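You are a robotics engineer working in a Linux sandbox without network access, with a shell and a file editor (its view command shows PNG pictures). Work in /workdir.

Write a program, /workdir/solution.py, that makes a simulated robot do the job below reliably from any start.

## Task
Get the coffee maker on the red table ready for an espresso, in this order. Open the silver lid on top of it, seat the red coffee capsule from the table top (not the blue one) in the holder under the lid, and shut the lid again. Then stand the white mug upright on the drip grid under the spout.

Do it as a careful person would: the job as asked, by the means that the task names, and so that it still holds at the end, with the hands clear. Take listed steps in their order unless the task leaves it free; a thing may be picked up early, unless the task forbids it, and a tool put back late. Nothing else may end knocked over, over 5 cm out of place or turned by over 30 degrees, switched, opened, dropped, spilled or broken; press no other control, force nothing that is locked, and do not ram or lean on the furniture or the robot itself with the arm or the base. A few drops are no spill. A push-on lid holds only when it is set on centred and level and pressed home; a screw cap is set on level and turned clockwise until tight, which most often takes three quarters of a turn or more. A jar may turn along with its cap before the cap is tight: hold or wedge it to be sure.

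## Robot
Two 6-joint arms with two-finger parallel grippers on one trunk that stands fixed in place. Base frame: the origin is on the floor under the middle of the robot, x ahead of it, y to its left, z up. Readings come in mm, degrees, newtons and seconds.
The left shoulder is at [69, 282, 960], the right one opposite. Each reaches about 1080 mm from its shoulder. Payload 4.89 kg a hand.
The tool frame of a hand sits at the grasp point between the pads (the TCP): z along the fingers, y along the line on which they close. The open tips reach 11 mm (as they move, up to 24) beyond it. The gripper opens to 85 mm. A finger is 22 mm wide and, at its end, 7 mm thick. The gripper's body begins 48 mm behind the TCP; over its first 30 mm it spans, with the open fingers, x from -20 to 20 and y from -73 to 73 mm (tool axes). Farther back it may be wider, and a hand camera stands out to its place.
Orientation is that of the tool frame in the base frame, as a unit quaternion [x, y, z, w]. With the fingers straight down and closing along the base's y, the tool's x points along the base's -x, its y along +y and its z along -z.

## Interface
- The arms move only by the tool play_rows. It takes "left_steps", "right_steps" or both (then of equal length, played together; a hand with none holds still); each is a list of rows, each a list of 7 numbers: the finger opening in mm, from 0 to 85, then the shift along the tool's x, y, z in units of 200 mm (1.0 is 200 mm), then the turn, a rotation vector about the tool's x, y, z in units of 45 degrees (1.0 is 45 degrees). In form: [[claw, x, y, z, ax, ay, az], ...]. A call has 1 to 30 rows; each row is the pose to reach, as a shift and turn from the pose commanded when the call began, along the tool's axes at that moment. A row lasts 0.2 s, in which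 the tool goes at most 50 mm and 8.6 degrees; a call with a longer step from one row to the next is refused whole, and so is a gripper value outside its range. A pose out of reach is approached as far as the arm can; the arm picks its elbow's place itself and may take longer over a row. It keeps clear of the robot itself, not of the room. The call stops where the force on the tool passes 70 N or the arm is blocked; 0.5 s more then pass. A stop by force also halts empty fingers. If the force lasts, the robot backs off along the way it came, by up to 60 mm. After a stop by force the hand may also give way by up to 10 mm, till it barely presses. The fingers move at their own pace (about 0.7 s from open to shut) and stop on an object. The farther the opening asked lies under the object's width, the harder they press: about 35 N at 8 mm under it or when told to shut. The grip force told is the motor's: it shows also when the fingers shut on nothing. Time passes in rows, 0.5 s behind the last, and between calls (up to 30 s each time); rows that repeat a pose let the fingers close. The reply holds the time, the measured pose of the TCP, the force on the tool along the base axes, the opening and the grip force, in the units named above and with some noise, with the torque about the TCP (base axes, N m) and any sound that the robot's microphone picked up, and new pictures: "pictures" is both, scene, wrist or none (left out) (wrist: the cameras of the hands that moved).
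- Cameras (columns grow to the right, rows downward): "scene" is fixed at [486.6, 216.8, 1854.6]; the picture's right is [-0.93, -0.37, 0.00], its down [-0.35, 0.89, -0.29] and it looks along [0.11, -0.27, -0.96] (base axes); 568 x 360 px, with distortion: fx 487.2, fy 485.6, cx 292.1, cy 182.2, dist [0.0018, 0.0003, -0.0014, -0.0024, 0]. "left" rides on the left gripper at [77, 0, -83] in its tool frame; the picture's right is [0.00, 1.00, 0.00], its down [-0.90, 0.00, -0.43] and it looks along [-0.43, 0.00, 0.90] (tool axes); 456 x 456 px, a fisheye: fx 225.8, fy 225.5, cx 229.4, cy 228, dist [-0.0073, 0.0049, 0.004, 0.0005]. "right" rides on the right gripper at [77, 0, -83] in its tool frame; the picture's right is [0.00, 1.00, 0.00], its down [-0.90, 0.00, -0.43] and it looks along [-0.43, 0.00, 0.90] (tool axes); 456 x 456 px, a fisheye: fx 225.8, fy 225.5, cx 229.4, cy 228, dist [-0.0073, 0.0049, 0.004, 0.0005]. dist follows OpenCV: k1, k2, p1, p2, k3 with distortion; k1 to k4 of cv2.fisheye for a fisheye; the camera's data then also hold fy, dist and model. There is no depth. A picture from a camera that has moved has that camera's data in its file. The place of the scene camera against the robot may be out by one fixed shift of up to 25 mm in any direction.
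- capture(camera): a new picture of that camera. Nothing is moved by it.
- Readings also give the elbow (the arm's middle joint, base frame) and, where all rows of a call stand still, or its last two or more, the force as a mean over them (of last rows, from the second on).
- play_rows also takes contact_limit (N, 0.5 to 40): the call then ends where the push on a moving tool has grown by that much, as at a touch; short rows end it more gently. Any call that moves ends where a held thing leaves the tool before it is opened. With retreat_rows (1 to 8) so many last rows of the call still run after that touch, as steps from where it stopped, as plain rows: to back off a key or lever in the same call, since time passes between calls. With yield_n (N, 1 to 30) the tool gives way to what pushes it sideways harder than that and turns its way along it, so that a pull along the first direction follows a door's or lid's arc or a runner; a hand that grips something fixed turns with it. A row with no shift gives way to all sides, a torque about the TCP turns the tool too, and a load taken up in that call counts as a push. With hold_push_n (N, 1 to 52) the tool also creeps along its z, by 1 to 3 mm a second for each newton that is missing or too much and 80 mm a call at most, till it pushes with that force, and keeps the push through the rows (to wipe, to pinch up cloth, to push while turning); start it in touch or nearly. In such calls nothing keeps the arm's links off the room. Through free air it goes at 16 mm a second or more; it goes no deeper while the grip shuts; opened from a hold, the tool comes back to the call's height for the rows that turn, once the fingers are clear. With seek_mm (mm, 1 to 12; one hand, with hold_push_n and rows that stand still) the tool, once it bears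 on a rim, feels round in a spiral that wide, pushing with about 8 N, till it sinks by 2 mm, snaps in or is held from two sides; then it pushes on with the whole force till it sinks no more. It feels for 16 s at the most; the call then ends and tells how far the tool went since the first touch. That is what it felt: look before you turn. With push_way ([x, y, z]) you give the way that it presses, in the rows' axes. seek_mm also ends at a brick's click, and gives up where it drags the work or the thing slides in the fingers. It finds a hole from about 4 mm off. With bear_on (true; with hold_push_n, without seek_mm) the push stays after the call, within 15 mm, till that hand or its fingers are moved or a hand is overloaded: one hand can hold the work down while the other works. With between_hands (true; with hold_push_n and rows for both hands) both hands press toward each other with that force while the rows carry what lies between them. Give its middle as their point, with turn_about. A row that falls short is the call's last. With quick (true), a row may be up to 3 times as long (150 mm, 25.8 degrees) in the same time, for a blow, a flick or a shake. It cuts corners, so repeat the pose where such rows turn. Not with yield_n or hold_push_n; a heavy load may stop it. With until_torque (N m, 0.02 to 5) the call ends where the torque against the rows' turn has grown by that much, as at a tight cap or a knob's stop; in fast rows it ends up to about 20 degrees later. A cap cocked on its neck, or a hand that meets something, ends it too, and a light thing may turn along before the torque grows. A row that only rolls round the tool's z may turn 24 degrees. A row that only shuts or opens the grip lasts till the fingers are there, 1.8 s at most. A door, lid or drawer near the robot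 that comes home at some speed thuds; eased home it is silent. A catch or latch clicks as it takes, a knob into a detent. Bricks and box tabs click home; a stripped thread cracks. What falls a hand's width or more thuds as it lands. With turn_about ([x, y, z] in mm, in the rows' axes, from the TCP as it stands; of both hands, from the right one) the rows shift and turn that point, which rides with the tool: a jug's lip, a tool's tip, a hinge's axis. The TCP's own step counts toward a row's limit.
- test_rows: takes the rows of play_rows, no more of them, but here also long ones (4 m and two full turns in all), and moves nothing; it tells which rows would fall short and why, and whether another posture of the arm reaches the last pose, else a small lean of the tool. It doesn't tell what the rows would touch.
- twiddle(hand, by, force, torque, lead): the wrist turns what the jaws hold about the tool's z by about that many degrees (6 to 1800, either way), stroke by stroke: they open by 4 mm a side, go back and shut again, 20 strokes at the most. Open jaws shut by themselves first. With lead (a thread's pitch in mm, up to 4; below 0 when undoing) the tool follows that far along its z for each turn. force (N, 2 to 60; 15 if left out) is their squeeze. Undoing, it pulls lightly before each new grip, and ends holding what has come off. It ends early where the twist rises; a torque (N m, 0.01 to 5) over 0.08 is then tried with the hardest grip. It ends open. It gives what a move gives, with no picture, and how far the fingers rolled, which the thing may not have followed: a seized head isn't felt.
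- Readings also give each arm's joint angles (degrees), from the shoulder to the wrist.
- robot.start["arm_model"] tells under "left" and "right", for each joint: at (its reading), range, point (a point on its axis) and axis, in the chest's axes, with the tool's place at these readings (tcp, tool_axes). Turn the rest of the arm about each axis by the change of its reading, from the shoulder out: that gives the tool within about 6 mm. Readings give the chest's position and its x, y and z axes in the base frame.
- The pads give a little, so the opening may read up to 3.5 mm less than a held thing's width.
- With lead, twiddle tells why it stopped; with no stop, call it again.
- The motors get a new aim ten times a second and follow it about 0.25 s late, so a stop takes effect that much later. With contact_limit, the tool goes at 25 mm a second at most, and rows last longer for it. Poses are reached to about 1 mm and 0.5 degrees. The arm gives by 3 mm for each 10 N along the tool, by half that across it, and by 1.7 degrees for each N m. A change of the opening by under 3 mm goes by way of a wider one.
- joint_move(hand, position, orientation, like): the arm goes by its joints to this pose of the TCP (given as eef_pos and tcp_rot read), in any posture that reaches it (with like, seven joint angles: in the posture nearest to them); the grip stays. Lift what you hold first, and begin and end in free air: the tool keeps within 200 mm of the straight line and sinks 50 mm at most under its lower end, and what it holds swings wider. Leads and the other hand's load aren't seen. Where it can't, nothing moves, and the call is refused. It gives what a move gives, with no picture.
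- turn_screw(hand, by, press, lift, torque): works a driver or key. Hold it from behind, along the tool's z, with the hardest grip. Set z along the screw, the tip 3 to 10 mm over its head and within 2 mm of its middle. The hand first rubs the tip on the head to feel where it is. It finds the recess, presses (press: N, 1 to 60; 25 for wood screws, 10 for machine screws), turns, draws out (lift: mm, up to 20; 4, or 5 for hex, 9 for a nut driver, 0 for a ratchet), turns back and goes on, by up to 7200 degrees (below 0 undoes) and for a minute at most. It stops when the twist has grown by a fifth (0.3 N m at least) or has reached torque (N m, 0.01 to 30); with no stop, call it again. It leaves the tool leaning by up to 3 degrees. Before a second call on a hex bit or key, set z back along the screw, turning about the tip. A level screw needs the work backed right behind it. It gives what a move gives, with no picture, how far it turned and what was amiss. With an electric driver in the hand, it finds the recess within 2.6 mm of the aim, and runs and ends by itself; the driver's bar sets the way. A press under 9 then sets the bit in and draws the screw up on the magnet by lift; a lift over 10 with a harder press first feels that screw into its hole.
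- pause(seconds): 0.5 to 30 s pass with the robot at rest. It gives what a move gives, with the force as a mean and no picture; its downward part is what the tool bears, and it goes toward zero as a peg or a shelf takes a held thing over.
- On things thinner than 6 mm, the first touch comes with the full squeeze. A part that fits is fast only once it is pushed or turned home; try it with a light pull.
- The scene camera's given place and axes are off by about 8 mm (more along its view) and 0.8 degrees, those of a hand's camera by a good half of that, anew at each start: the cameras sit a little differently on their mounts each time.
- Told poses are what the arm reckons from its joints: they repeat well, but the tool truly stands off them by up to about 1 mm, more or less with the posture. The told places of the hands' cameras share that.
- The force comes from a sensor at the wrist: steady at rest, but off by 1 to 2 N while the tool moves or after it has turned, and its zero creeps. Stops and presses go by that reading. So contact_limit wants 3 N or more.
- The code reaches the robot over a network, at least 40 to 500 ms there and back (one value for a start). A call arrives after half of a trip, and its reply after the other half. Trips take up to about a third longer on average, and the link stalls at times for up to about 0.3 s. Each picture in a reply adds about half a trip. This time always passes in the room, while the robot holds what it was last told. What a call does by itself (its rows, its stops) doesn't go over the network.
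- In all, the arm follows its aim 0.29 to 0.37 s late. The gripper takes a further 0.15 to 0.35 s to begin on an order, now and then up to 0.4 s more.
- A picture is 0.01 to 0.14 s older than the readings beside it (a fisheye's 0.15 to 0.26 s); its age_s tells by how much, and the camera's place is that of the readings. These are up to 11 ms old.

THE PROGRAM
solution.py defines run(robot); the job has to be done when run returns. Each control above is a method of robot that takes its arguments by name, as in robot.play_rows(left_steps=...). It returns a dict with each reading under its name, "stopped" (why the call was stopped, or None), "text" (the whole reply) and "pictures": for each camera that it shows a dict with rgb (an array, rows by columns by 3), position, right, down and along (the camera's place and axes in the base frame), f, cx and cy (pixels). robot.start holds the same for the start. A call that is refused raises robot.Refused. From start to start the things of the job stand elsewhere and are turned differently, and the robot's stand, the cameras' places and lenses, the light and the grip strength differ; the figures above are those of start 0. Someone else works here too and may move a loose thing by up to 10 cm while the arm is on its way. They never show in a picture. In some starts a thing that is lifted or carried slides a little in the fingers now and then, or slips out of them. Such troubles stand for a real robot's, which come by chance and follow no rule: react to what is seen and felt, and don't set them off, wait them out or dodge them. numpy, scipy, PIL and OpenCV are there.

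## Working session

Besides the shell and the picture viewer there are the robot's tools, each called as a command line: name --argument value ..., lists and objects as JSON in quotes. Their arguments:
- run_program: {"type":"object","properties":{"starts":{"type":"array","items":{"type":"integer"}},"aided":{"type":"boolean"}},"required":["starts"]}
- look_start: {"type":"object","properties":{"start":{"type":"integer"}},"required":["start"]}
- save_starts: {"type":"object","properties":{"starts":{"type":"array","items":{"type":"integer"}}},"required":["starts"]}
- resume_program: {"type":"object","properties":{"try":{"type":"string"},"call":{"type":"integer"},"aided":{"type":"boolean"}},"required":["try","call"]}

Start 0 reads:
time: 0.0
left_eef_pos: [464.7, 313.0, 1263.5]
left_tcp_rot: [0.0, 1.0, 0.0, 0.0]
left_force: [0.0, 0.0, 0.0]
left_moment: [0.0, 0.0, 0.0]
left_finger_gap: 85.3
left_grip_force: 0.1
left_joint angles: [-3.9, -10.1, 0.0, 81.2, 71.1, 90.0, -3.9]
left_elbow: [-13.9, 407.9, 1378.0]
right_eef_pos: [373.1, -106.6, 1238.9]
right_tcp_rot: [0.0, 1.0, 0.0, 0.0]
right_force: [0.0, 0.0, 0.0]
right_moment: [0.0, 0.0, 0.0]
right_finger_gap: 85.3
right_grip_force: 0.1
right_joint angles: [27.4, -7.7, 0.0, 82.9, 75.2, 90.0, 27.4]
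right_elbow: [6.0, -440.1, 1381.1]
chest position: [0.0, -0.0, 960.0]
chest axes: [[1.0, -0.0002, 0.0], [0.0002, 1.0, 0.0], [0.0, 0.0, 1.0]]
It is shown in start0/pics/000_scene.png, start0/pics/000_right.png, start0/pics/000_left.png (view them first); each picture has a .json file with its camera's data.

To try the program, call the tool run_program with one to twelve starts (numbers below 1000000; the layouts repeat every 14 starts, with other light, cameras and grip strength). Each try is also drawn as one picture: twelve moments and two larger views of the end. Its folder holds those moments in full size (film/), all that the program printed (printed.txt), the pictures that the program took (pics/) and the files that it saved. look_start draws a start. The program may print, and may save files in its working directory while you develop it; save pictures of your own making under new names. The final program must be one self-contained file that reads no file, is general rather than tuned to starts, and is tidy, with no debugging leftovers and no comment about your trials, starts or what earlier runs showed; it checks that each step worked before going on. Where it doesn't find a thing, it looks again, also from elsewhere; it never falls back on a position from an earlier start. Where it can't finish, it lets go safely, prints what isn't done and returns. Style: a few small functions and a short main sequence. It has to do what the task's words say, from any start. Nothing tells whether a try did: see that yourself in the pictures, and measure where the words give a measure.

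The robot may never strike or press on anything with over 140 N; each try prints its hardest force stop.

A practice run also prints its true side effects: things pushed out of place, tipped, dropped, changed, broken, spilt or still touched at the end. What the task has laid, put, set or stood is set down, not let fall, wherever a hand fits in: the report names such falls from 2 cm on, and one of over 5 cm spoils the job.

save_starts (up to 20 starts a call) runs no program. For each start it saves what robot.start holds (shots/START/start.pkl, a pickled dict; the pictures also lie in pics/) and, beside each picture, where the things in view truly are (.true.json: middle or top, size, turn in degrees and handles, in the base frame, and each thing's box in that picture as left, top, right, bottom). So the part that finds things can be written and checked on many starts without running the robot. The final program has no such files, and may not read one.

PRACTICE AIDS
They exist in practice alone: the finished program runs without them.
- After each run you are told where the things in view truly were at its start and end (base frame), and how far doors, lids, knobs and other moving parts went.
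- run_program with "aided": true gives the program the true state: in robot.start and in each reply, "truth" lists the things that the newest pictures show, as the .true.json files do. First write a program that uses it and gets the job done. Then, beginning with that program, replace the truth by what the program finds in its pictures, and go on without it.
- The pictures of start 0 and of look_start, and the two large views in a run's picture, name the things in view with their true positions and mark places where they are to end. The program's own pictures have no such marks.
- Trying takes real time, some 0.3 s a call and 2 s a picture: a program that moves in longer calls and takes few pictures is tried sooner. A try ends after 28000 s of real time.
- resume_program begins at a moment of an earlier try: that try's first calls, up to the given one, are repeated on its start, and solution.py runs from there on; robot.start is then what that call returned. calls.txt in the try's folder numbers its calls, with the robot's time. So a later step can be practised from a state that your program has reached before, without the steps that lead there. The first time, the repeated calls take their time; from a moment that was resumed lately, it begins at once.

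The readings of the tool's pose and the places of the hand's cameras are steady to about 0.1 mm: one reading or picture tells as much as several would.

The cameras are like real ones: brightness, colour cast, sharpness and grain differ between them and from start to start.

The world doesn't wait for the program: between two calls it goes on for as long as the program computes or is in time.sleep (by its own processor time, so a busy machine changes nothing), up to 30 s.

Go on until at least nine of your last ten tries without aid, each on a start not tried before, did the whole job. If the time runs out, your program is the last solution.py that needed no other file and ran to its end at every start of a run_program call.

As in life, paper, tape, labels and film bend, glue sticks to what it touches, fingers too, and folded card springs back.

```bash
cd /workdir; ls -laR . | head -50; cat start0/pics/*.json; nproc; free -g; python3 -c "import sys, cv2, numpy, scipy; print(sys.version, cv2.__version__, numpy.__version__, scipy.__version__)"
```

```text
.:
total 16
drwxr-xr-x  4 agent agent 4096 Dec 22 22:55 .
drwxr-xr-x 22 root  root  4096 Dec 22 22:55 ..
drwxr-xr-x  2 agent agent 4096 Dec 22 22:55 pics
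drwxr-xr-x  3 agent agent 4096 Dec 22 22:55 start0

./pics:
total 8
drwxr-xr-x 2 agent agent 4096 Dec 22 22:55 .
drwxr-xr-x 4 agent agent 4096 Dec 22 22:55 ..

./start0:
total 12
drwxr-xr-x 3 agent agent 4096 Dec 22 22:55 .
drwxr-xr-x 4 agent agent 4096 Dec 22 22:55 ..
drwxr-xr-x 2 agent agent 4096 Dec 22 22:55 pics

./start0/pics:
total 956
drwxr-xr-x 2 agent agent   4096 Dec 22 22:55 .
drwxr-xr-x 3 agent agent   4096 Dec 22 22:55 ..
-rw-r--r-- 1 agent agent    267 Jan  1  1970 000_left.json
-rw-r--r-- 1 agent agent 342664 Jan  1  1970 000_left.png
-rw-r--r-- 1 agent agent    271 Jan  1  1970 000_right.json
-rw-r--r-- 1 agent agent 292405 Jan  1  1970 000_right.png
-rw-r--r-- 1 agent agent    273 Jan  1  1970 000_scene.json
-rw-r--r-- 1 agent agent 317422 Jan  1  1970 000_scene.png
{"position": [387.8, 313.1, 1346.2], "right": [0.0011, 1.0, 0.001], "down": [0.9021, -0.0015, 0.4315], "along": [0.4315, 0.0004, -0.9021], "f": 225.8, "cx": 229.4, "cy": 228.0, "fy": 225.5, "dist": [-0.0073, 0.0049, 0.004, 0.0005], "model": "fisheye", "age_s": 0.237}{"position": [295.9, -106.1, 1322.6], "right": [0.0004, 1.0, -0.0004], "down": [0.9025, -0.0002, 0.4307], "along": [0.4307, -0.0005, -0.9025], "f": 225.8, "cx": 229.4, "cy": 228.0, "fy": 225.5, "dist": [-0.0073, 0.0049, 0.004, 0.0005], "model": "fisheye", "age_s": 0.202}{"position": [486.6, 216.8, 1854.6], "right": [-0.93, -0.3675, 0.0], "down": [-0.3519, 0.8906, -0.2882], "along": [0.1059, -0.268, -0.9576], "f": 487.2, "cx": 292.1, "cy": 182.2, "fy": 485.6, "dist": [0.0018, 0.0003, -0.0014, -0.0024, 0], "model": "radial", "age_s": 0.106}2
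               total        used        free      shared  buff/cache   available
Mem:               3           0           3           0           0           3
Swap:              0           0           0
3.13.15 (main, Aug  5 2026, 12:25:43) [GCC 15.3.0] 4.12.0 2.3.5 1.16.1
```

View /workdir/start0/pics/000_scene.png

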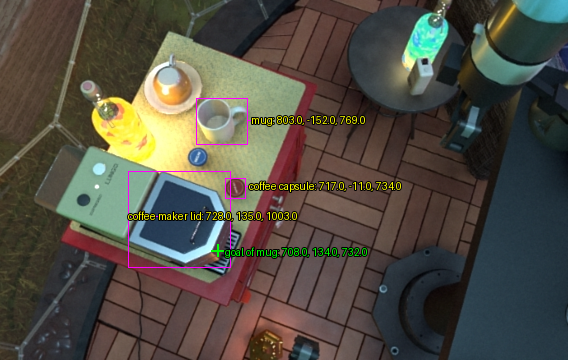

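View /workdir/start0/pics/000_right.png

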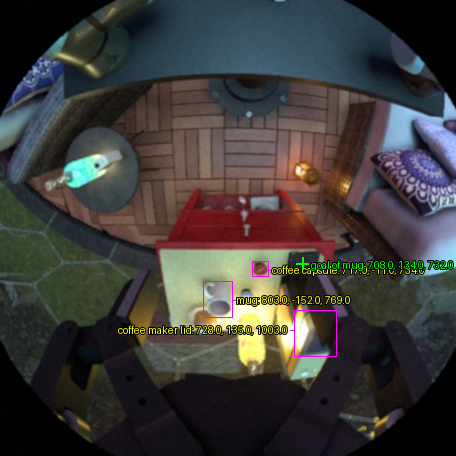

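View /workdir/start0/pics/000_left.png

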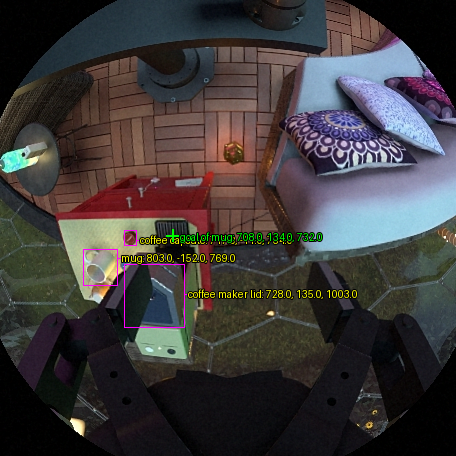

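save_starts --starts '[0,1,2,3,4,5,6,7,8,9,10,11,12,13,14,15,16,17,18,19]'

```text
shots/0: start.pkl, pics/000_scene.true.json, pics/000_right.true.json, pics/000_left.true.json
shots/1: start.pkl, pics/000_scene.true.json, pics/000_right.true.json, pics/000_left.true.json
shots/2: start.pkl, pics/000_scene.true.json, pics/000_right.true.json, pics/000_left.true.json
shots/3: start.pkl, pics/000_scene.true.json, pics/000_right.true.json, pics/000_left.true.json
shots/4: start.pkl, pics/000_scene.true.json, pics/000_right.true.json, pics/000_left.true.json
shots/5: start.pkl, pics/000_scene.true.json, pics/000_right.true.json, pics/000_left.true.json
shots/6: start.pkl, pics/000_scene.true.json, pics/000_right.true.json, pics/000_left.true.json
shots/7: start.pkl, pics/000_scene.true.json, pics/000_right.true.json, pics/000_left.true.json
shots/8: start.pkl, pics/000_scene.true.json, pics/000_right.true.json, pics/000_left.true.json
shots/9: start.pkl, pics/000_scene.true.json, pics/000_right.true.json, pics/000_left.true.json
shots/10: start.pkl, pics/000_scene.true.json, pics/000_right.true.json, pics/000_left.true.json
shots/11: start.pkl, pics/000_scene.true.json, pics/000_right.true.json, pics/000_left.true.json
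shots/12: start.pkl, pics/000_scene.true.json, pics/000_right.true.json, pics/000_left.true.json
shots/13: start.pkl, pics/000_scene.true.json, pics/000_right.true.json, pics/000_left.true.json
shots/14: start.pkl, pics/000_scene.true.json, pics/000_right.true.json, pics/000_left.true.json
shots/15: start.pkl, pics/000_scene.true.json, pics/000_right.true.json, pics/000_left.true.json
shots/16: start.pkl, pics/000_scene.true.json, pics/000_right.true.json, pics/000_left.true.json
shots/17: start.pkl, pics/000_scene.true.json, pics/000_right.true.json, pics/000_left.true.json
shots/18: start.pkl, pics/000_scene.true.json, pics/000_right.true.json, pics/000_left.true.json
shots/19: start.pkl, pics/000_scene.true.json, pics/000_right.true.json, pics/000_left.true.json
```

```bash
cd /workdir; cat shots/0/pics/*.true.json; echo; python3 -c "
import pickle, pprint
s=pickle.load(open('shots/0/start.pkl','rb'))
for k,v in s.items():
    if k=='pictures':
        for c,p in v.items(): print(c,{a:(b.shape if hasattr(b,'shape') else b) for a,b in p.items()})
    else: print(k, v)
"; ls shots/0/pics
```

```text
{"time_s": 0.0, "things": [{"name": "coffee maker lid", "centre": [728.0, 135.0, 1003.0], "handles": [[689.0, 135.0, 1041.0]], "moves": "turns", "axis": [0.0, 1.0, 0.0], "pivot": [795.0, 135.0, 1024.0], "now": -0.0, "shut_open": [0.0, 100.0], "box": [124, 264, 184, 327]}, {"name": "coffee capsule", "centre": [717.0, -11.0, 734.0], "size": [47.0, 47.0, 26.0], "yaw": -49.0, "tilt": 0, "foot_top_z": [721.0, 747.0], "box": [124, 230, 136, 245]}, {"name": "mug", "centre": [803.0, -152.0, 769.0], "size": [116.0, 78.0, 95.0], "yaw": -140.0, "tilt": 0, "foot_top_z": [721.0, 817.0], "handles": [[762.0, -187.0, 777.0]], "box": [83, 249, 117, 285]}, {"name": "coffee maker cup stand",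 "top": [708.0, 134.0, 732.0], "size": [90.0, 90.0], "yaw": -90.0}]}{"time_s": 0.0, "things": [{"name": "coffee maker lid", "centre": [728.0, 135.0, 1003.0], "handles": [[689.0, 135.0, 1041.0]], "moves": "turns", "axis": [0.0, 1.0, 0.0], "pivot": [795.0, 135.0, 1024.0], "now": -0.0, "shut_open": [0.0, 100.0], "box": [294, 310, 336, 356]}, {"name": "coffee capsule", "centre": [717.0, -11.0, 734.0], "size": [47.0, 47.0, 26.0], "yaw": -49.0, "tilt": 0, "foot_top_z": [721.0, 747.0], "box": [252, 261, 268, 276]}, {"name": "mug", "centre": [803.0, -152.0, 769.0], "size": [116.0, 78.0, 95.0], "yaw": -140.0, "tilt": 0, "foot_top_z": [721.0, 817.0], "handles": [[762.0, -187.0, 777.0]], "box": [203, 281, 232, 317]}, {"name": "coffee maker cup stand", "top": [708.0, 134.0, 732.0], "size": [90.0, 90.0], "yaw": -90.0}]}{"time_s": 0.0, "things": [{"name": "coffee maker lid", "centre": [728.0, 135.0, 1003.0], "handles": [[689.0, 135.0, 1041.0]], "moves": "turns", "axis": [0.0, 1.0, 0.0], "pivot": [795.0, 135.0, 1024.0], "now": -0.0, "shut_open": [0.0, 100.0], "box": [128, 171, 230, 267]}, {"name": "coffee capsule", "centre": [717.0, -11.0, 734.0], "size": [47.0, 47.0, 26.0], "yaw": -49.0, "tilt": 0, "foot_top_z": [721.0, 747.0], "box": [225, 178, 245, 198]}, {"name": "mug", "centre": [803.0, -152.0, 769.0], "size": [116.0, 78.0, 95.0], "yaw": -140.0, "tilt": 0, "foot_top_z": [721.0, 817.0], "handles": [[762.0, -187.0, 777.0]], "box": [196, 98, 247, 144]}, {"name": "coffee maker cup stand", "top": [708.0, 134.0, 732.0], "size": [90.0, 90.0], "yaw": -90.0}]}
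stopped None
text time: 0.0
left_eef_pos: [464.7, 313.0, 1263.5]
left_tcp_rot: [0.0, 1.0, 0.0, 0.0]
left_force: [0.0, 0.0, 0.0]
left_moment: [0.0, 0.0, 0.0]
left_finger_gap: 85.3
left_grip_force: 0.1
left_joint angles: [-3.9, -10.1, 0.0, 81.2, 71.1, 90.0, -3.9]
left_elbow: [-13.9, 407.9, 1378.0]
right_eef_pos: [373.1, -106.6, 1238.9]
right_tcp_rot: [0.0, 1.0, 0.0, 0.0]
right_force: [0.0, 0.0, 0.0]
right_moment: [0.0, 0.0, 0.0]
right_finger_gap: 85.3
right_grip_force: 0.1
right_joint angles: [27.4, -7.7, 0.0, 82.9, 75.2, 90.0, 27.4]
right_elbow: [6.0, -440.1, 1381.1]
chest position: [0.0, -0.0, 960.0]
chest axes: [[1.0, -0.0002, 0.0], [0.0002, 1.0, 0.0], [0.0, 0.0, 1.0]]
time 0.0
left_eef_pos [464.7, 313.0, 1263.5]
left_tcp_rot [0.0, 1.0, 0.0, 0.0]
left_force [0.0, 0.0, 0.0]
left_moment [0.0, 0.0, 0.0]
left_finger_gap 85.3
left_grip_force 0.1
left_joint angles [-3.9, -10.1, 0.0, 81.2, 71.1, 90.0, -3.9]
left_elbow [-13.9, 407.9, 1378.0]
right_eef_pos [373.1, -106.6, 1238.9]
right_tcp_rot [0.0, 1.0, 0.0, 0.0]
right_force [0.0, 0.0, 0.0]
right_moment [0.0, 0.0, 0.0]
right_finger_gap 85.3
right_grip_force 0.1
right_joint angles [27.4, -7.7, 0.0, 82.9, 75.2, 90.0, 27.4]
right_elbow [6.0, -440.1, 1381.1]
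chest position [0.0, -0.0, 960.0]
chest axes [[1.0, -0.0002, 0.0], [0.0002, 1.0, 0.0], [0.0, 0.0, 1.0]]
scene {'position': (3,), 'right': (3,), 'down': (3,), 'along': (3,), 'f': 487.2, 'cx': 292.1, 'cy': 182.2, 'fy': 485.6, 'dist': (5,), 'model': 'radial', 'age_s': 0.106, 'rgb': (360, 568, 3)}
right {'position': (3,), 'right': (3,), 'down': (3,), 'along': (3,), 'f': 225.8, 'cx': 229.4, 'cy': 228.0, 'fy': 225.5, 'dist': (4,), 'model': 'fisheye', 'age_s': 0.202, 'rgb': (456, 456, 3)}
left {'position': (3,), 'right': (3,), 'down': (3,), 'along': (3,), 'f': 225.8, 'cx': 229.4, 'cy': 228.0, 'fy': 225.5, 'dist': (4,), 'model': 'fisheye', 'age_s': 0.237, 'rgb': (456, 456, 3)}
arm_model {'left': {'at': [-3.87, -10.09, 0.0, 81.2, 71.15, 90.04, -3.86], 'range': [[-170.0, 170.0], [-95.0, 112.0], [0.0, 0.0], [2.0, 164.0], [-66.0, 273.0], [-170.0, 170.0], [-175.0, 175.0]], 'point': [[60.0, 420.0, 0.0], [69.3, 282.3, 0.0], [69.3, 282.3, 0.0], [-13.8, 408.0, 418.4], [356.2, 433.0, 545.4], [364.8, 306.3, 545.4], [464.6, 313.1, 445.4]], 'axis': [[0.0, 0.0, -1.0], [-0.0675, 0.9977, 0.0], [0.0, 0.0, 0.0], [-0.0675, 0.9977, 0.0], [0.0675, -0.9977, 0.0], [0.9977, 0.0675, 0.0008], [-0.0007, -0.0008, 1.0]], 'slides': [False, False, False, False, False, False, False], 'tcp': [464.7, 313.2, 303.4], 'tool_axes': [[-1.0, -0.0002, -0.0007], [-0.0002, 1.0, 0.0008], [0.0007, 0.0008, -1.0]]}, 'right': {'at': [27.44, -7.66, 0.0, 82.92, 75.24, 90.02, 27.4], 'range': [[-170.0, 170.0], [-95.0, 112.0], [0.0, 0.0], [2.0, 164.0], [-66.0, 273.0], [-170.0, 170.0], [-175.0, 175.0]], 'point': [[60.0, -420.0, 0.0], [-3.6, -297.5, 0.0], [-3.6, -297.5, 0.0], [6.5, -439.9, 421.2], [342.9, -265.2, 521.0], [284.4, -152.5, 521.0], [373.1, -106.5, 421.0]], 'axis': [[0.0, 0.0, 1.0], [-0.4608, 0.8875, 0.0], [0.0, 0.0, 0.0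], [-0.4608, 0.8875, 0.0], [0.4608, -0.8875, 0.0], [-0.8875, -0.4608, 0.0002], [-0.0001, -0.0004, -1.0]], 'slides': [False, False, False, False, False, False, False], 'tcp': [373.1, -106.5, 278.9], 'tool_axes': [[-1.0, -0.0007, 0.0001], [-0.0007, 1.0, -0.0004], [-0.0001, -0.0004, -1.0]]}}
000_left.json
000_left.png
000_left.true.json
000_right.json
000_right.png
000_right.true.json
000_scene.json
000_scene.png
000_scene.true.json
```

```bash
cd /workdir; mkdir -p v; python3 -c "
import cv2, numpy as np
ims=[cv2.imread(f'shots/{i}/pics/000_scene.png') for i in range(20)]
for i,im in enumerate(ims): cv2.putText(im,str(i),(5,25),0,0.9,(0,255,255),2); print(im.shape)
for k in range(0,2):
    g=ims[k*9:k*9+9]
    cv2.imwrite(f'v/scenes{k}.png',np.vstack([np.hstack(g[r*3:r*3+3]) for r in range(3)]))
"
```

```text
(360, 568, 3)
(360, 568, 3)
(360, 568, 3)
(360, 568, 3)
(360, 568, 3)
(360, 568, 3)
(360, 568, 3)
(360, 568, 3)
(360, 568, 3)
(360, 568, 3)
(360, 568, 3)
(360, 568, 3)
(360, 568, 3)
(360, 568, 3)
(360, 568, 3)
(360, 568, 3)
(360, 568, 3)
(360, 568, 3)
(360, 568, 3)
(360, 568, 3)
```

View /workdir/v/scenes0.png

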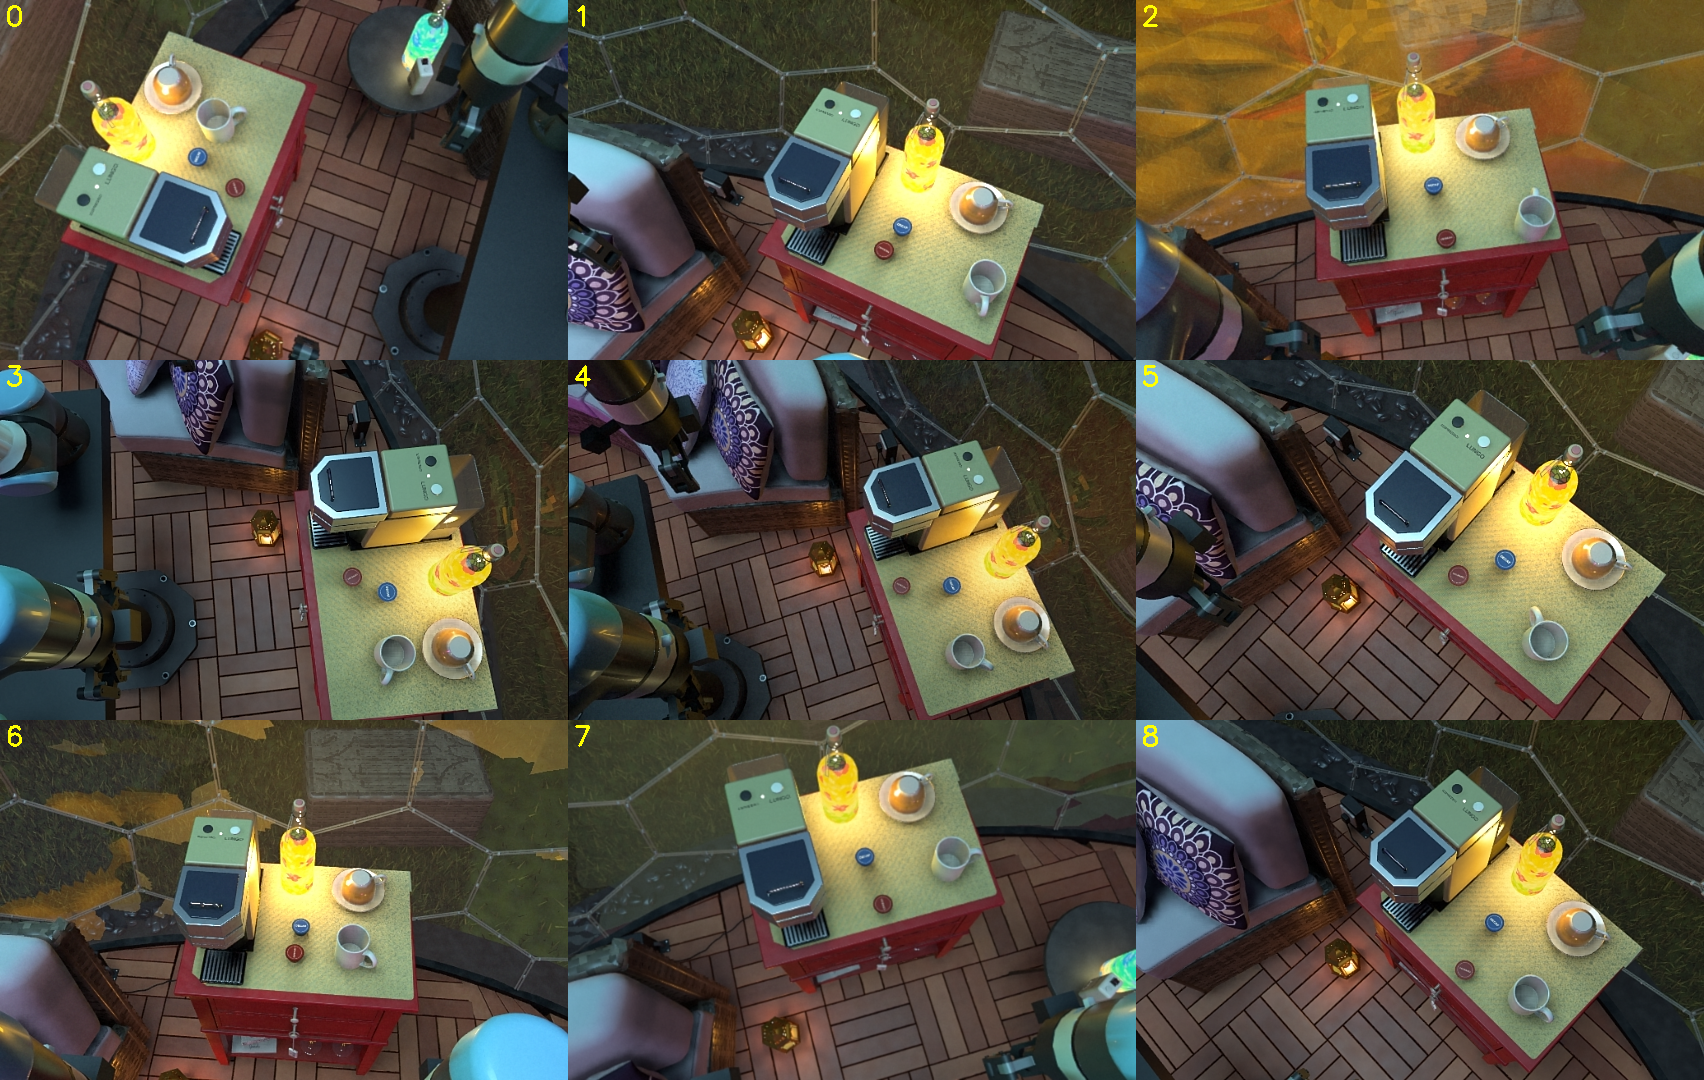

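View /workdir/v/scenes1.png

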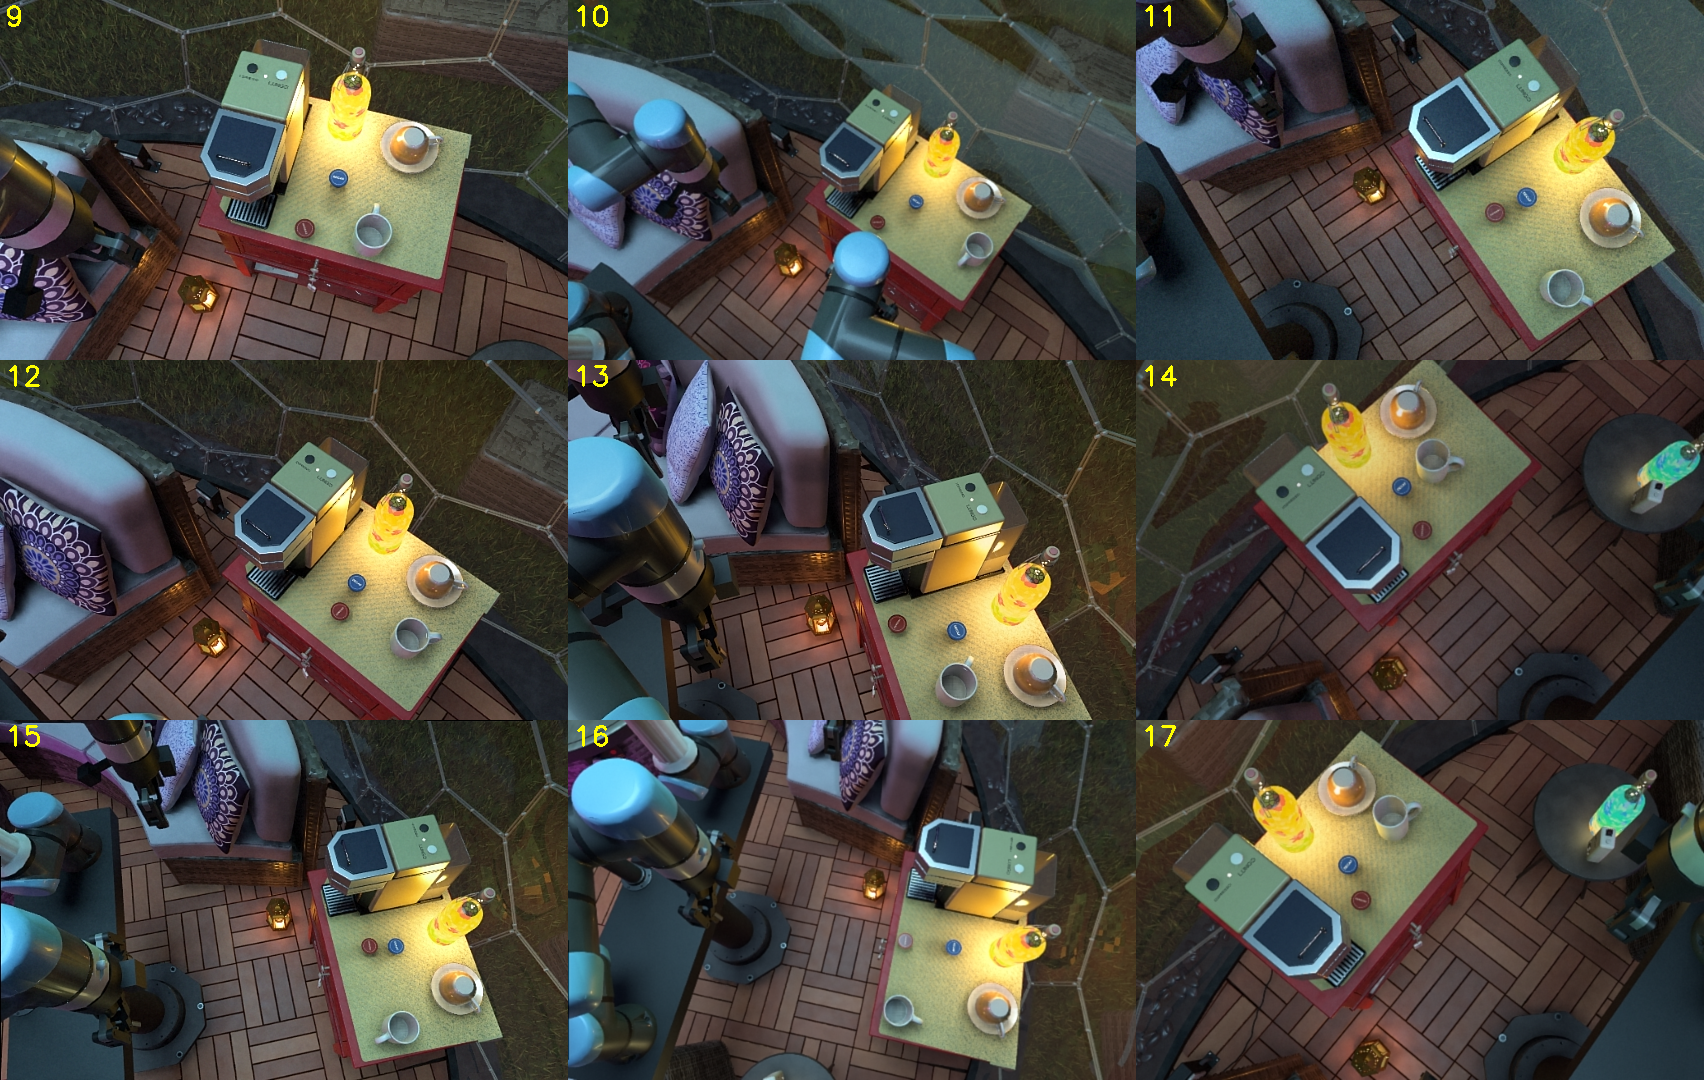

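```bash
cd /workdir; python3 -c "
import pickle, json
for i in range(20):
    s=pickle.load(open(f'shots/{i}/start.pkl','rb'))
    T={}
    for c in ['left','right','scene']:
        for t in json.load(open(f'shots/{i}/pics/000_{c}.true.json'))['things']: T[t['name']]=t
    l=T.get('coffee maker lid',{}); c=T.get('coffee capsule',{}); m=T.get('mug',{}); g=T.get('coffee maker cup stand',{})
    print(i,'lid',l.get('centre'),l.get('handles'),l.get('pivot'),l.get('axis'),'| cap',c.get('centre'),c.get('size'),'| mug',m.get('centre'),m.get('size'),m.get('yaw'),m.get('handles'),'| grid',g.get('top'),g.get('yaw'))
    print('    ',s['left_eef_pos'],s['right_eef_pos'],s['chest position'],s['pictures']['scene']['position'],s['pictures']['scene']['along'], s['pictures']['scene']['f'], s['pictures']['left']['f'])
"
```

```text
0 lid [728.0, 135.0, 1003.0] [[689.0, 135.0, 1041.0]] [795.0, 135.0, 1024.0] [0.0, 1.0, 0.0] | cap [717.0, -11.0, 734.0] [47.0, 47.0, 26.0] | mug [803.0, -152.0, 769.0] [116.0, 78.0, 95.0] -140.0 [[762.0, -187.0, 777.0]] | grid [708.0, 134.0, 732.0] -90.0
     [464.7, 313.0, 1263.5] [373.1, -106.6, 1238.9] [0.0, -0.0, 960.0] [ 486.6  216.8 1854.6] [ 0.1059 -0.268  -0.9576] 487.2 225.8
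1 lid [828.0, 135.0, 1003.0] [[789.0, 135.0, 1041.0]] [895.0, 135.0, 1024.0] [0.0, 1.0, 0.0] | cap [855.0, -34.0, 734.0] [47.0, 47.0, 26.0] | mug [850.0, -275.0, 769.0] [116.0, 78.0, 95.0] -164.0 [[798.0, -290.0, 777.0]] | grid [808.0, 134.0, 732.0] -90.0
     [500.0, 253.7, 1239.6] [451.4, -146.7, 1239.5] [0.1, -0.1, 960.0] [ 418.  -167.6 1836.5] [ 0.4429  0.2202 -0.8691] 487.2 225.8
2 lid [778.0, 185.0, 1003.0] [[739.0, 185.0, 1041.0]] [845.0, 185.0, 1024.0] [0.0, 1.0, 0.0] | cap [735.0, -10.0, 734.0] [47.0, 47.0, 26.0] | mug [762.0, -219.0, 769.0] [116.0, 78.0, 95.0] -14.0 [[814.0, -232.0, 778.0]] | grid [758.0, 184.0, 732.0] -90.0
     [402.6, 249.9, 1269.8] [366.5, -127.2, 1324.5] [-0.2, 0.0, 959.8] [ 289.1   90.2 1802.8] [ 0.4929 -0.065  -0.8677] 487.2 225.8
3 lid [728.0, 135.0, 1003.0] [[689.0, 135.0, 1041.0]] [795.0, 135.0, 1024.0] [0.0, 1.0, 0.0] | cap [750.0, -3.0, 734.0] [47.0, 47.0, 26.0] | mug [807.0, -211.0, 769.0] [116.0, 78.0, 95.0] -119.0 [[781.0, -259.0, 778.0]] | grid [708.0, 134.0, 732.0] -90.0
     [470.7, 304.4, 1268.0] [365.1, -130.3, 1281.7] [0.0, 0.2, 960.0] [ 589.1 -179.3 1879.2] [ 0.0299  0.2386 -0.9707] 465.9 225.8
4 lid [778.0, 185.0, 1003.0] [[739.0, 185.0, 1041.0]] [845.0, 185.0, 1024.0] [0.0, 1.0, 0.0] | cap [753.0, 41.0, 734.0] [47.0, 47.0, 26.0] | mug [849.0, -184.0, 770.0] [116.0, 78.0, 95.0] -50.0 [[883.0, -225.0, 778.0]] | grid [758.0, 184.0, 732.0] -90.0
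     [415.0, 229.9, 1270.4] [379.4, -82.0, 1300.4] [-0.1, -0.0, 959.9] [ 569.4 -169.5 1861.3] [ 0.1058  0.3251 -0.9397] 435.3 225.8
5 lid [728.0, 135.0, 1003.0] [[689.0, 135.0, 1041.0]] [795.0, 135.0, 1024.0] [0.0, 1.0, 0.0] | cap [733.0, 7.0, 734.0] [47.0, 47.0, 26.0] | mug [747.0, -208.0, 769.0] [116.0, 78.0, 95.0] 57.0 [[776.0, -163.0, 777.0]] | grid [708.0, 134.0, 732.0] -90.0
     [434.5, 190.5, 1239.4] [435.6, -188.0, 1263.3] [-0.1, -0.0, 959.9] [ 516.6  -76.9 1830. ] [ 0.2073  0.1784 -0.9619] 487.2 225.8
6 lid [828.0, 235.0, 1003.0] [[789.0, 235.0, 1041.0]] [895.0, 235.0, 1024.0] [0.0, 1.0, 0.0] | cap [852.0, 61.0, 734.0] [47.0, 47.0, 26.0] | mug [853.0, -92.0, 769.0] [116.0, 78.0, 95.0] -129.0 [[819.0, -133.0, 777.0]] | grid [808.0, 234.0, 732.0] -90.0
     [329.6, 204.4, 1328.4] [374.4, -101.9, 1239.3] [0.1, 0.1, 960.3] [ 288.8   50.5 1824.3] [ 0.5537  0.0376 -0.8319] 487.2 225.8
7 lid [778.0, 185.0, 1003.0] [[739.0, 185.0, 1041.0]] [845.0, 185.0, 1024.0] [0.0, 1.0, 0.0] | cap [752.0, -8.0, 734.0] [47.0, 47.0, 26.0] | mug [805.0, -206.0, 769.0] [116.0, 78.0, 95.0] -96.0 [[800.0, -259.0, 778.0]] | grid [758.0, 184.0, 732.0] -90.0
     [399.5, 256.0, 1289.8] [382.4, -68.7, 1239.2] [0.1, 0.0, 960.0] [ 430.9  150.8 1840.7] [ 0.2983 -0.082  -0.951 ] 487.2 225.8
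8 lid [828.0, 135.0, 1003.0] [[789.0, 135.0, 1041.0]] [895.0, 135.0, 1024.0] [0.0, 1.0, 0.0] | cap [793.0, -81.0, 734.0] [47.0, 47.0, 26.0] | mug [844.0, -244.0, 769.0] [116.0, 78.0, 95.0] -94.0 [[840.0, -297.0, 777.0]] | grid [808.0, 134.0, 732.0] -90.0
     [351.6, 163.8, 1332.9] [448.3, -153.1, 1239.6] [0.1, -0.2, 960.1] [ 539.4 -172.8 1902.1] [ 0.2429  0.2466 -0.9382] 487.2 225.8
9 lid [778.0, 185.0, 1003.0] [[739.0, 185.0, 1041.0]] [845.0, 185.0, 1024.0] [0.0, 1.0, 0.0] | cap [735.0, 45.0, 734.0] [47.0, 47.0, 26.0] | mug [770.0, -104.0, 769.0] [116.0, 78.0, 95.0] 3.0 [[823.0, -101.0, 777.0]] | grid [758.0, 184.0, 732.0] -90.0
     [497.1, 259.0, 1239.2] [371.2, -113.0, 1302.7] [-0.2, 0.1, 960.0] [ 428.9   -2.  1821.9] [ 0.3481  0.099  -0.9322] 481.0 225.8
10 lid [778.0, 135.0, 1003.0] [[739.0, 135.0, 1041.0]] [845.0, 135.0, 1024.0] [0.0, 1.0, 0.0] | cap [751.0, 6.0, 734.0] [47.0, 47.0, 26.0] | mug [830.0, -278.0, 770.0] [116.0, 78.0, 95.0] 167.0 [[778.0, -265.0, 777.0]] | grid [758.0, 134.0, 732.0] -90.0
     [430.8, 198.8, 1265.4] [449.4, -151.5, 1239.5] [-0.2, -0.0, 960.0] [ 318.9 -246.7 2157. ] [ 0.3333  0.2507 -0.9089] 487.2 225.8
11 lid [728.0, 135.0, 1003.0] [[689.0, 135.0, 1041.0]] [795.0, 135.0, 1024.0] [0.0, 1.0, 0.0] | cap [746.0, -37.0, 734.0] [47.0, 47.0, 26.0] | mug [772.0, -275.0, 770.0] [116.0, 78.0, 95.0] -63.0 [[796.0, -323.0, 778.0]] | grid [708.0, 134.0, 732.0] -90.0
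     [485.8, 278.9, 1239.9] [364.0, -135.2, 1312.5] [-0.1, -0.1, 959.9] [ 548.3  -88.9 1901.5] [ 0.1113  0.166  -0.9798] 487.2 225.8
12 lid [778.0, 135.0, 1003.0] [[739.0, 135.0, 1041.0]] [845.0, 135.0, 1024.0] [0.0, 1.0, 0.0] | cap [792.0, -63.0, 734.0] [47.0, 47.0, 26.0] | mug [846.0, -248.0, 770.0] [116.0, 78.0, 95.0] -49.0 [[881.0, -288.0, 778.0]] | grid [758.0, 134.0, 732.0] -90.0
     [328.5, 206.2, 1350.4] [372.2, -108.0, 1239.1] [-0.0, 0.0, 960.0] [ 450.6 -212.6 1925.8] [ 0.3139  0.2647 -0.9118] 487.2 225.8
13 lid [728.0, 135.0, 1003.0] [[689.0, 135.0, 1041.0]] [795.0, 135.0, 1024.0] [0.0, 1.0, 0.0] | cap [697.0, 9.0, 734.0] [47.0, 47.0, 26.0] | mug [783.0, -163.0, 769.0] [116.0, 78.0, 95.0] 39.0 [[824.0, -129.0, 777.0]] | grid [708.0, 134.0, 732.0] -90.0
     [339.2, 188.5, 1306.9] [378.9, -84.3, 1274.9] [0.0, 0.1, 960.1] [ 513.6 -326.8 1817.8] [ 0.1428  0.4603 -0.8762] 455.6 225.8
14 lid [728.0, 135.0, 1003.0] [[689.0, 135.0, 1041.0]] [795.0, 135.0, 1024.0] [0.0, 1.0, 0.0] | cap [717.0, -11.0, 734.0] [47.0, 47.0, 26.0] | mug [803.0, -152.0, 769.0] [116.0, 78.0, 95.0] -140.0 [[762.0, -187.0, 777.0]] | grid [708.0, 134.0, 732.0] -90.0
     [336.2, 194.1, 1325.6] [362.9, -139.1, 1273.1] [-0.0, -0.0, 959.9] [ 526.3  161.7 1876.6] [ 0.146  -0.1415 -0.9791] 487.2 225.8
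15 lid [828.0, 135.0, 1003.0] [[789.0, 135.0, 1041.0]] [895.0, 135.0, 1024.0] [0.0, 1.0, 0.0] | cap [855.0, -34.0, 734.0] [47.0, 47.0, 26.0] | mug [850.0, -275.0, 769.0] [116.0, 78.0, 95.0] -164.0 [[798.0, -290.0, 777.0]] | grid [808.0, 134.0, 732.0] -90.0
     [426.6, 207.4, 1239.3] [362.1, -140.1, 1271.6] [-0.1, 0.1, 959.9] [ 565.9 -269.6 1871.6] [ 0.0689  0.3472 -0.9353] 396.1 225.8
16 lid [778.0, 185.0, 1003.0] [[739.0, 185.0, 1041.0]] [845.0, 185.0, 1024.0] [0.0, 1.0, 0.0] | cap [735.0, -10.0, 734.0] [47.0, 47.0, 26.0] | mug [762.0, -219.0, 769.0] [116.0, 78.0, 95.0] -14.0 [[814.0, -232.0, 778.0]] | grid [758.0, 184.0, 732.0] -90.0
     [499.8, 254.2, 1239.4] [374.7, -98.9, 1240.0] [0.1, -0.0, 959.9] [ 639.4 -239.7 1833.9] [-0.0656  0.2943 -0.9535] 368.0 225.8
17 lid [728.0, 135.0, 1003.0] [[689.0, 135.0, 1041.0]] [795.0, 135.0, 1024.0] [0.0, 1.0, 0.0] | cap [750.0, -3.0, 734.0] [47.0, 47.0, 26.0] | mug [807.0, -211.0, 769.0] [116.0, 78.0, 95.0] -119.0 [[781.0, -259.0, 778.0]] | grid [708.0, 134.0, 732.0] -90.0
     [417.0, 225.0, 1287.9] [358.0, -149.0, 1301.8] [0.0, -0.1, 959.8] [ 460.9  102.9 1854. ] [ 0.1418 -0.1769 -0.974 ] 487.2 225.8
18 lid [778.0, 185.0, 1003.0] [[739.0, 185.0, 1041.0]] [845.0, 185.0, 1024.0] [0.0, 1.0, 0.0] | cap [753.0, 41.0, 734.0] [47.0, 47.0, 26.0] | mug [849.0, -184.0, 770.0] [116.0, 78.0, 95.0] -50.0 [[883.0, -225.0, 778.0]] | grid [758.0, 184.0, 732.0] -90.0
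     [488.9, 273.6, 1239.4] [378.0, -87.5, 1239.3] [-0.1, -0.0, 959.7] [ 545.3  -78.  1882.6] [ 0.1906  0.2344 -0.9533] 487.2 225.8
19 lid [728.0, 135.0, 1003.0] [[689.0, 135.0, 1041.0]] [795.0, 135.0, 1024.0] [0.0, 1.0, 0.0] | cap [733.0, 7.0, 734.0] [47.0, 47.0, 26.0] | mug [747.0, -208.0, 769.0] [116.0, 78.0, 95.0] 57.0 [[776.0, -163.0, 777.0]] | grid [708.0, 134.0, 732.0] -90.0
     [428.7, 202.6, 1262.2] [373.9, -104.5, 1265.8] [-0.1, -0.0, 959.8] [ 340.4 -172.2 1797.8] [ 0.4287  0.2705 -0.862 ] 487.2 225.8
```

```bash
cd /workdir; python3 -c "
import cv2, numpy as np
def crop(i,x0,y0,w=200,h=200,s=4):
    im=cv2.imread(f'shots/{i}/pics/000_scene.png')[y0:y0+h,x0:x0+w]
    return cv2.resize(im,None,fx=s,fy=s,interpolation=cv2.INTER_CUBIC)
cv2.imwrite('v/z.png',np.vstack([np.hstack([crop(13,280,90),crop(6,130,80)]),np.hstack([crop(9,170,45),crop(3,290,60)])]))
"
```

```text
(no output)
```

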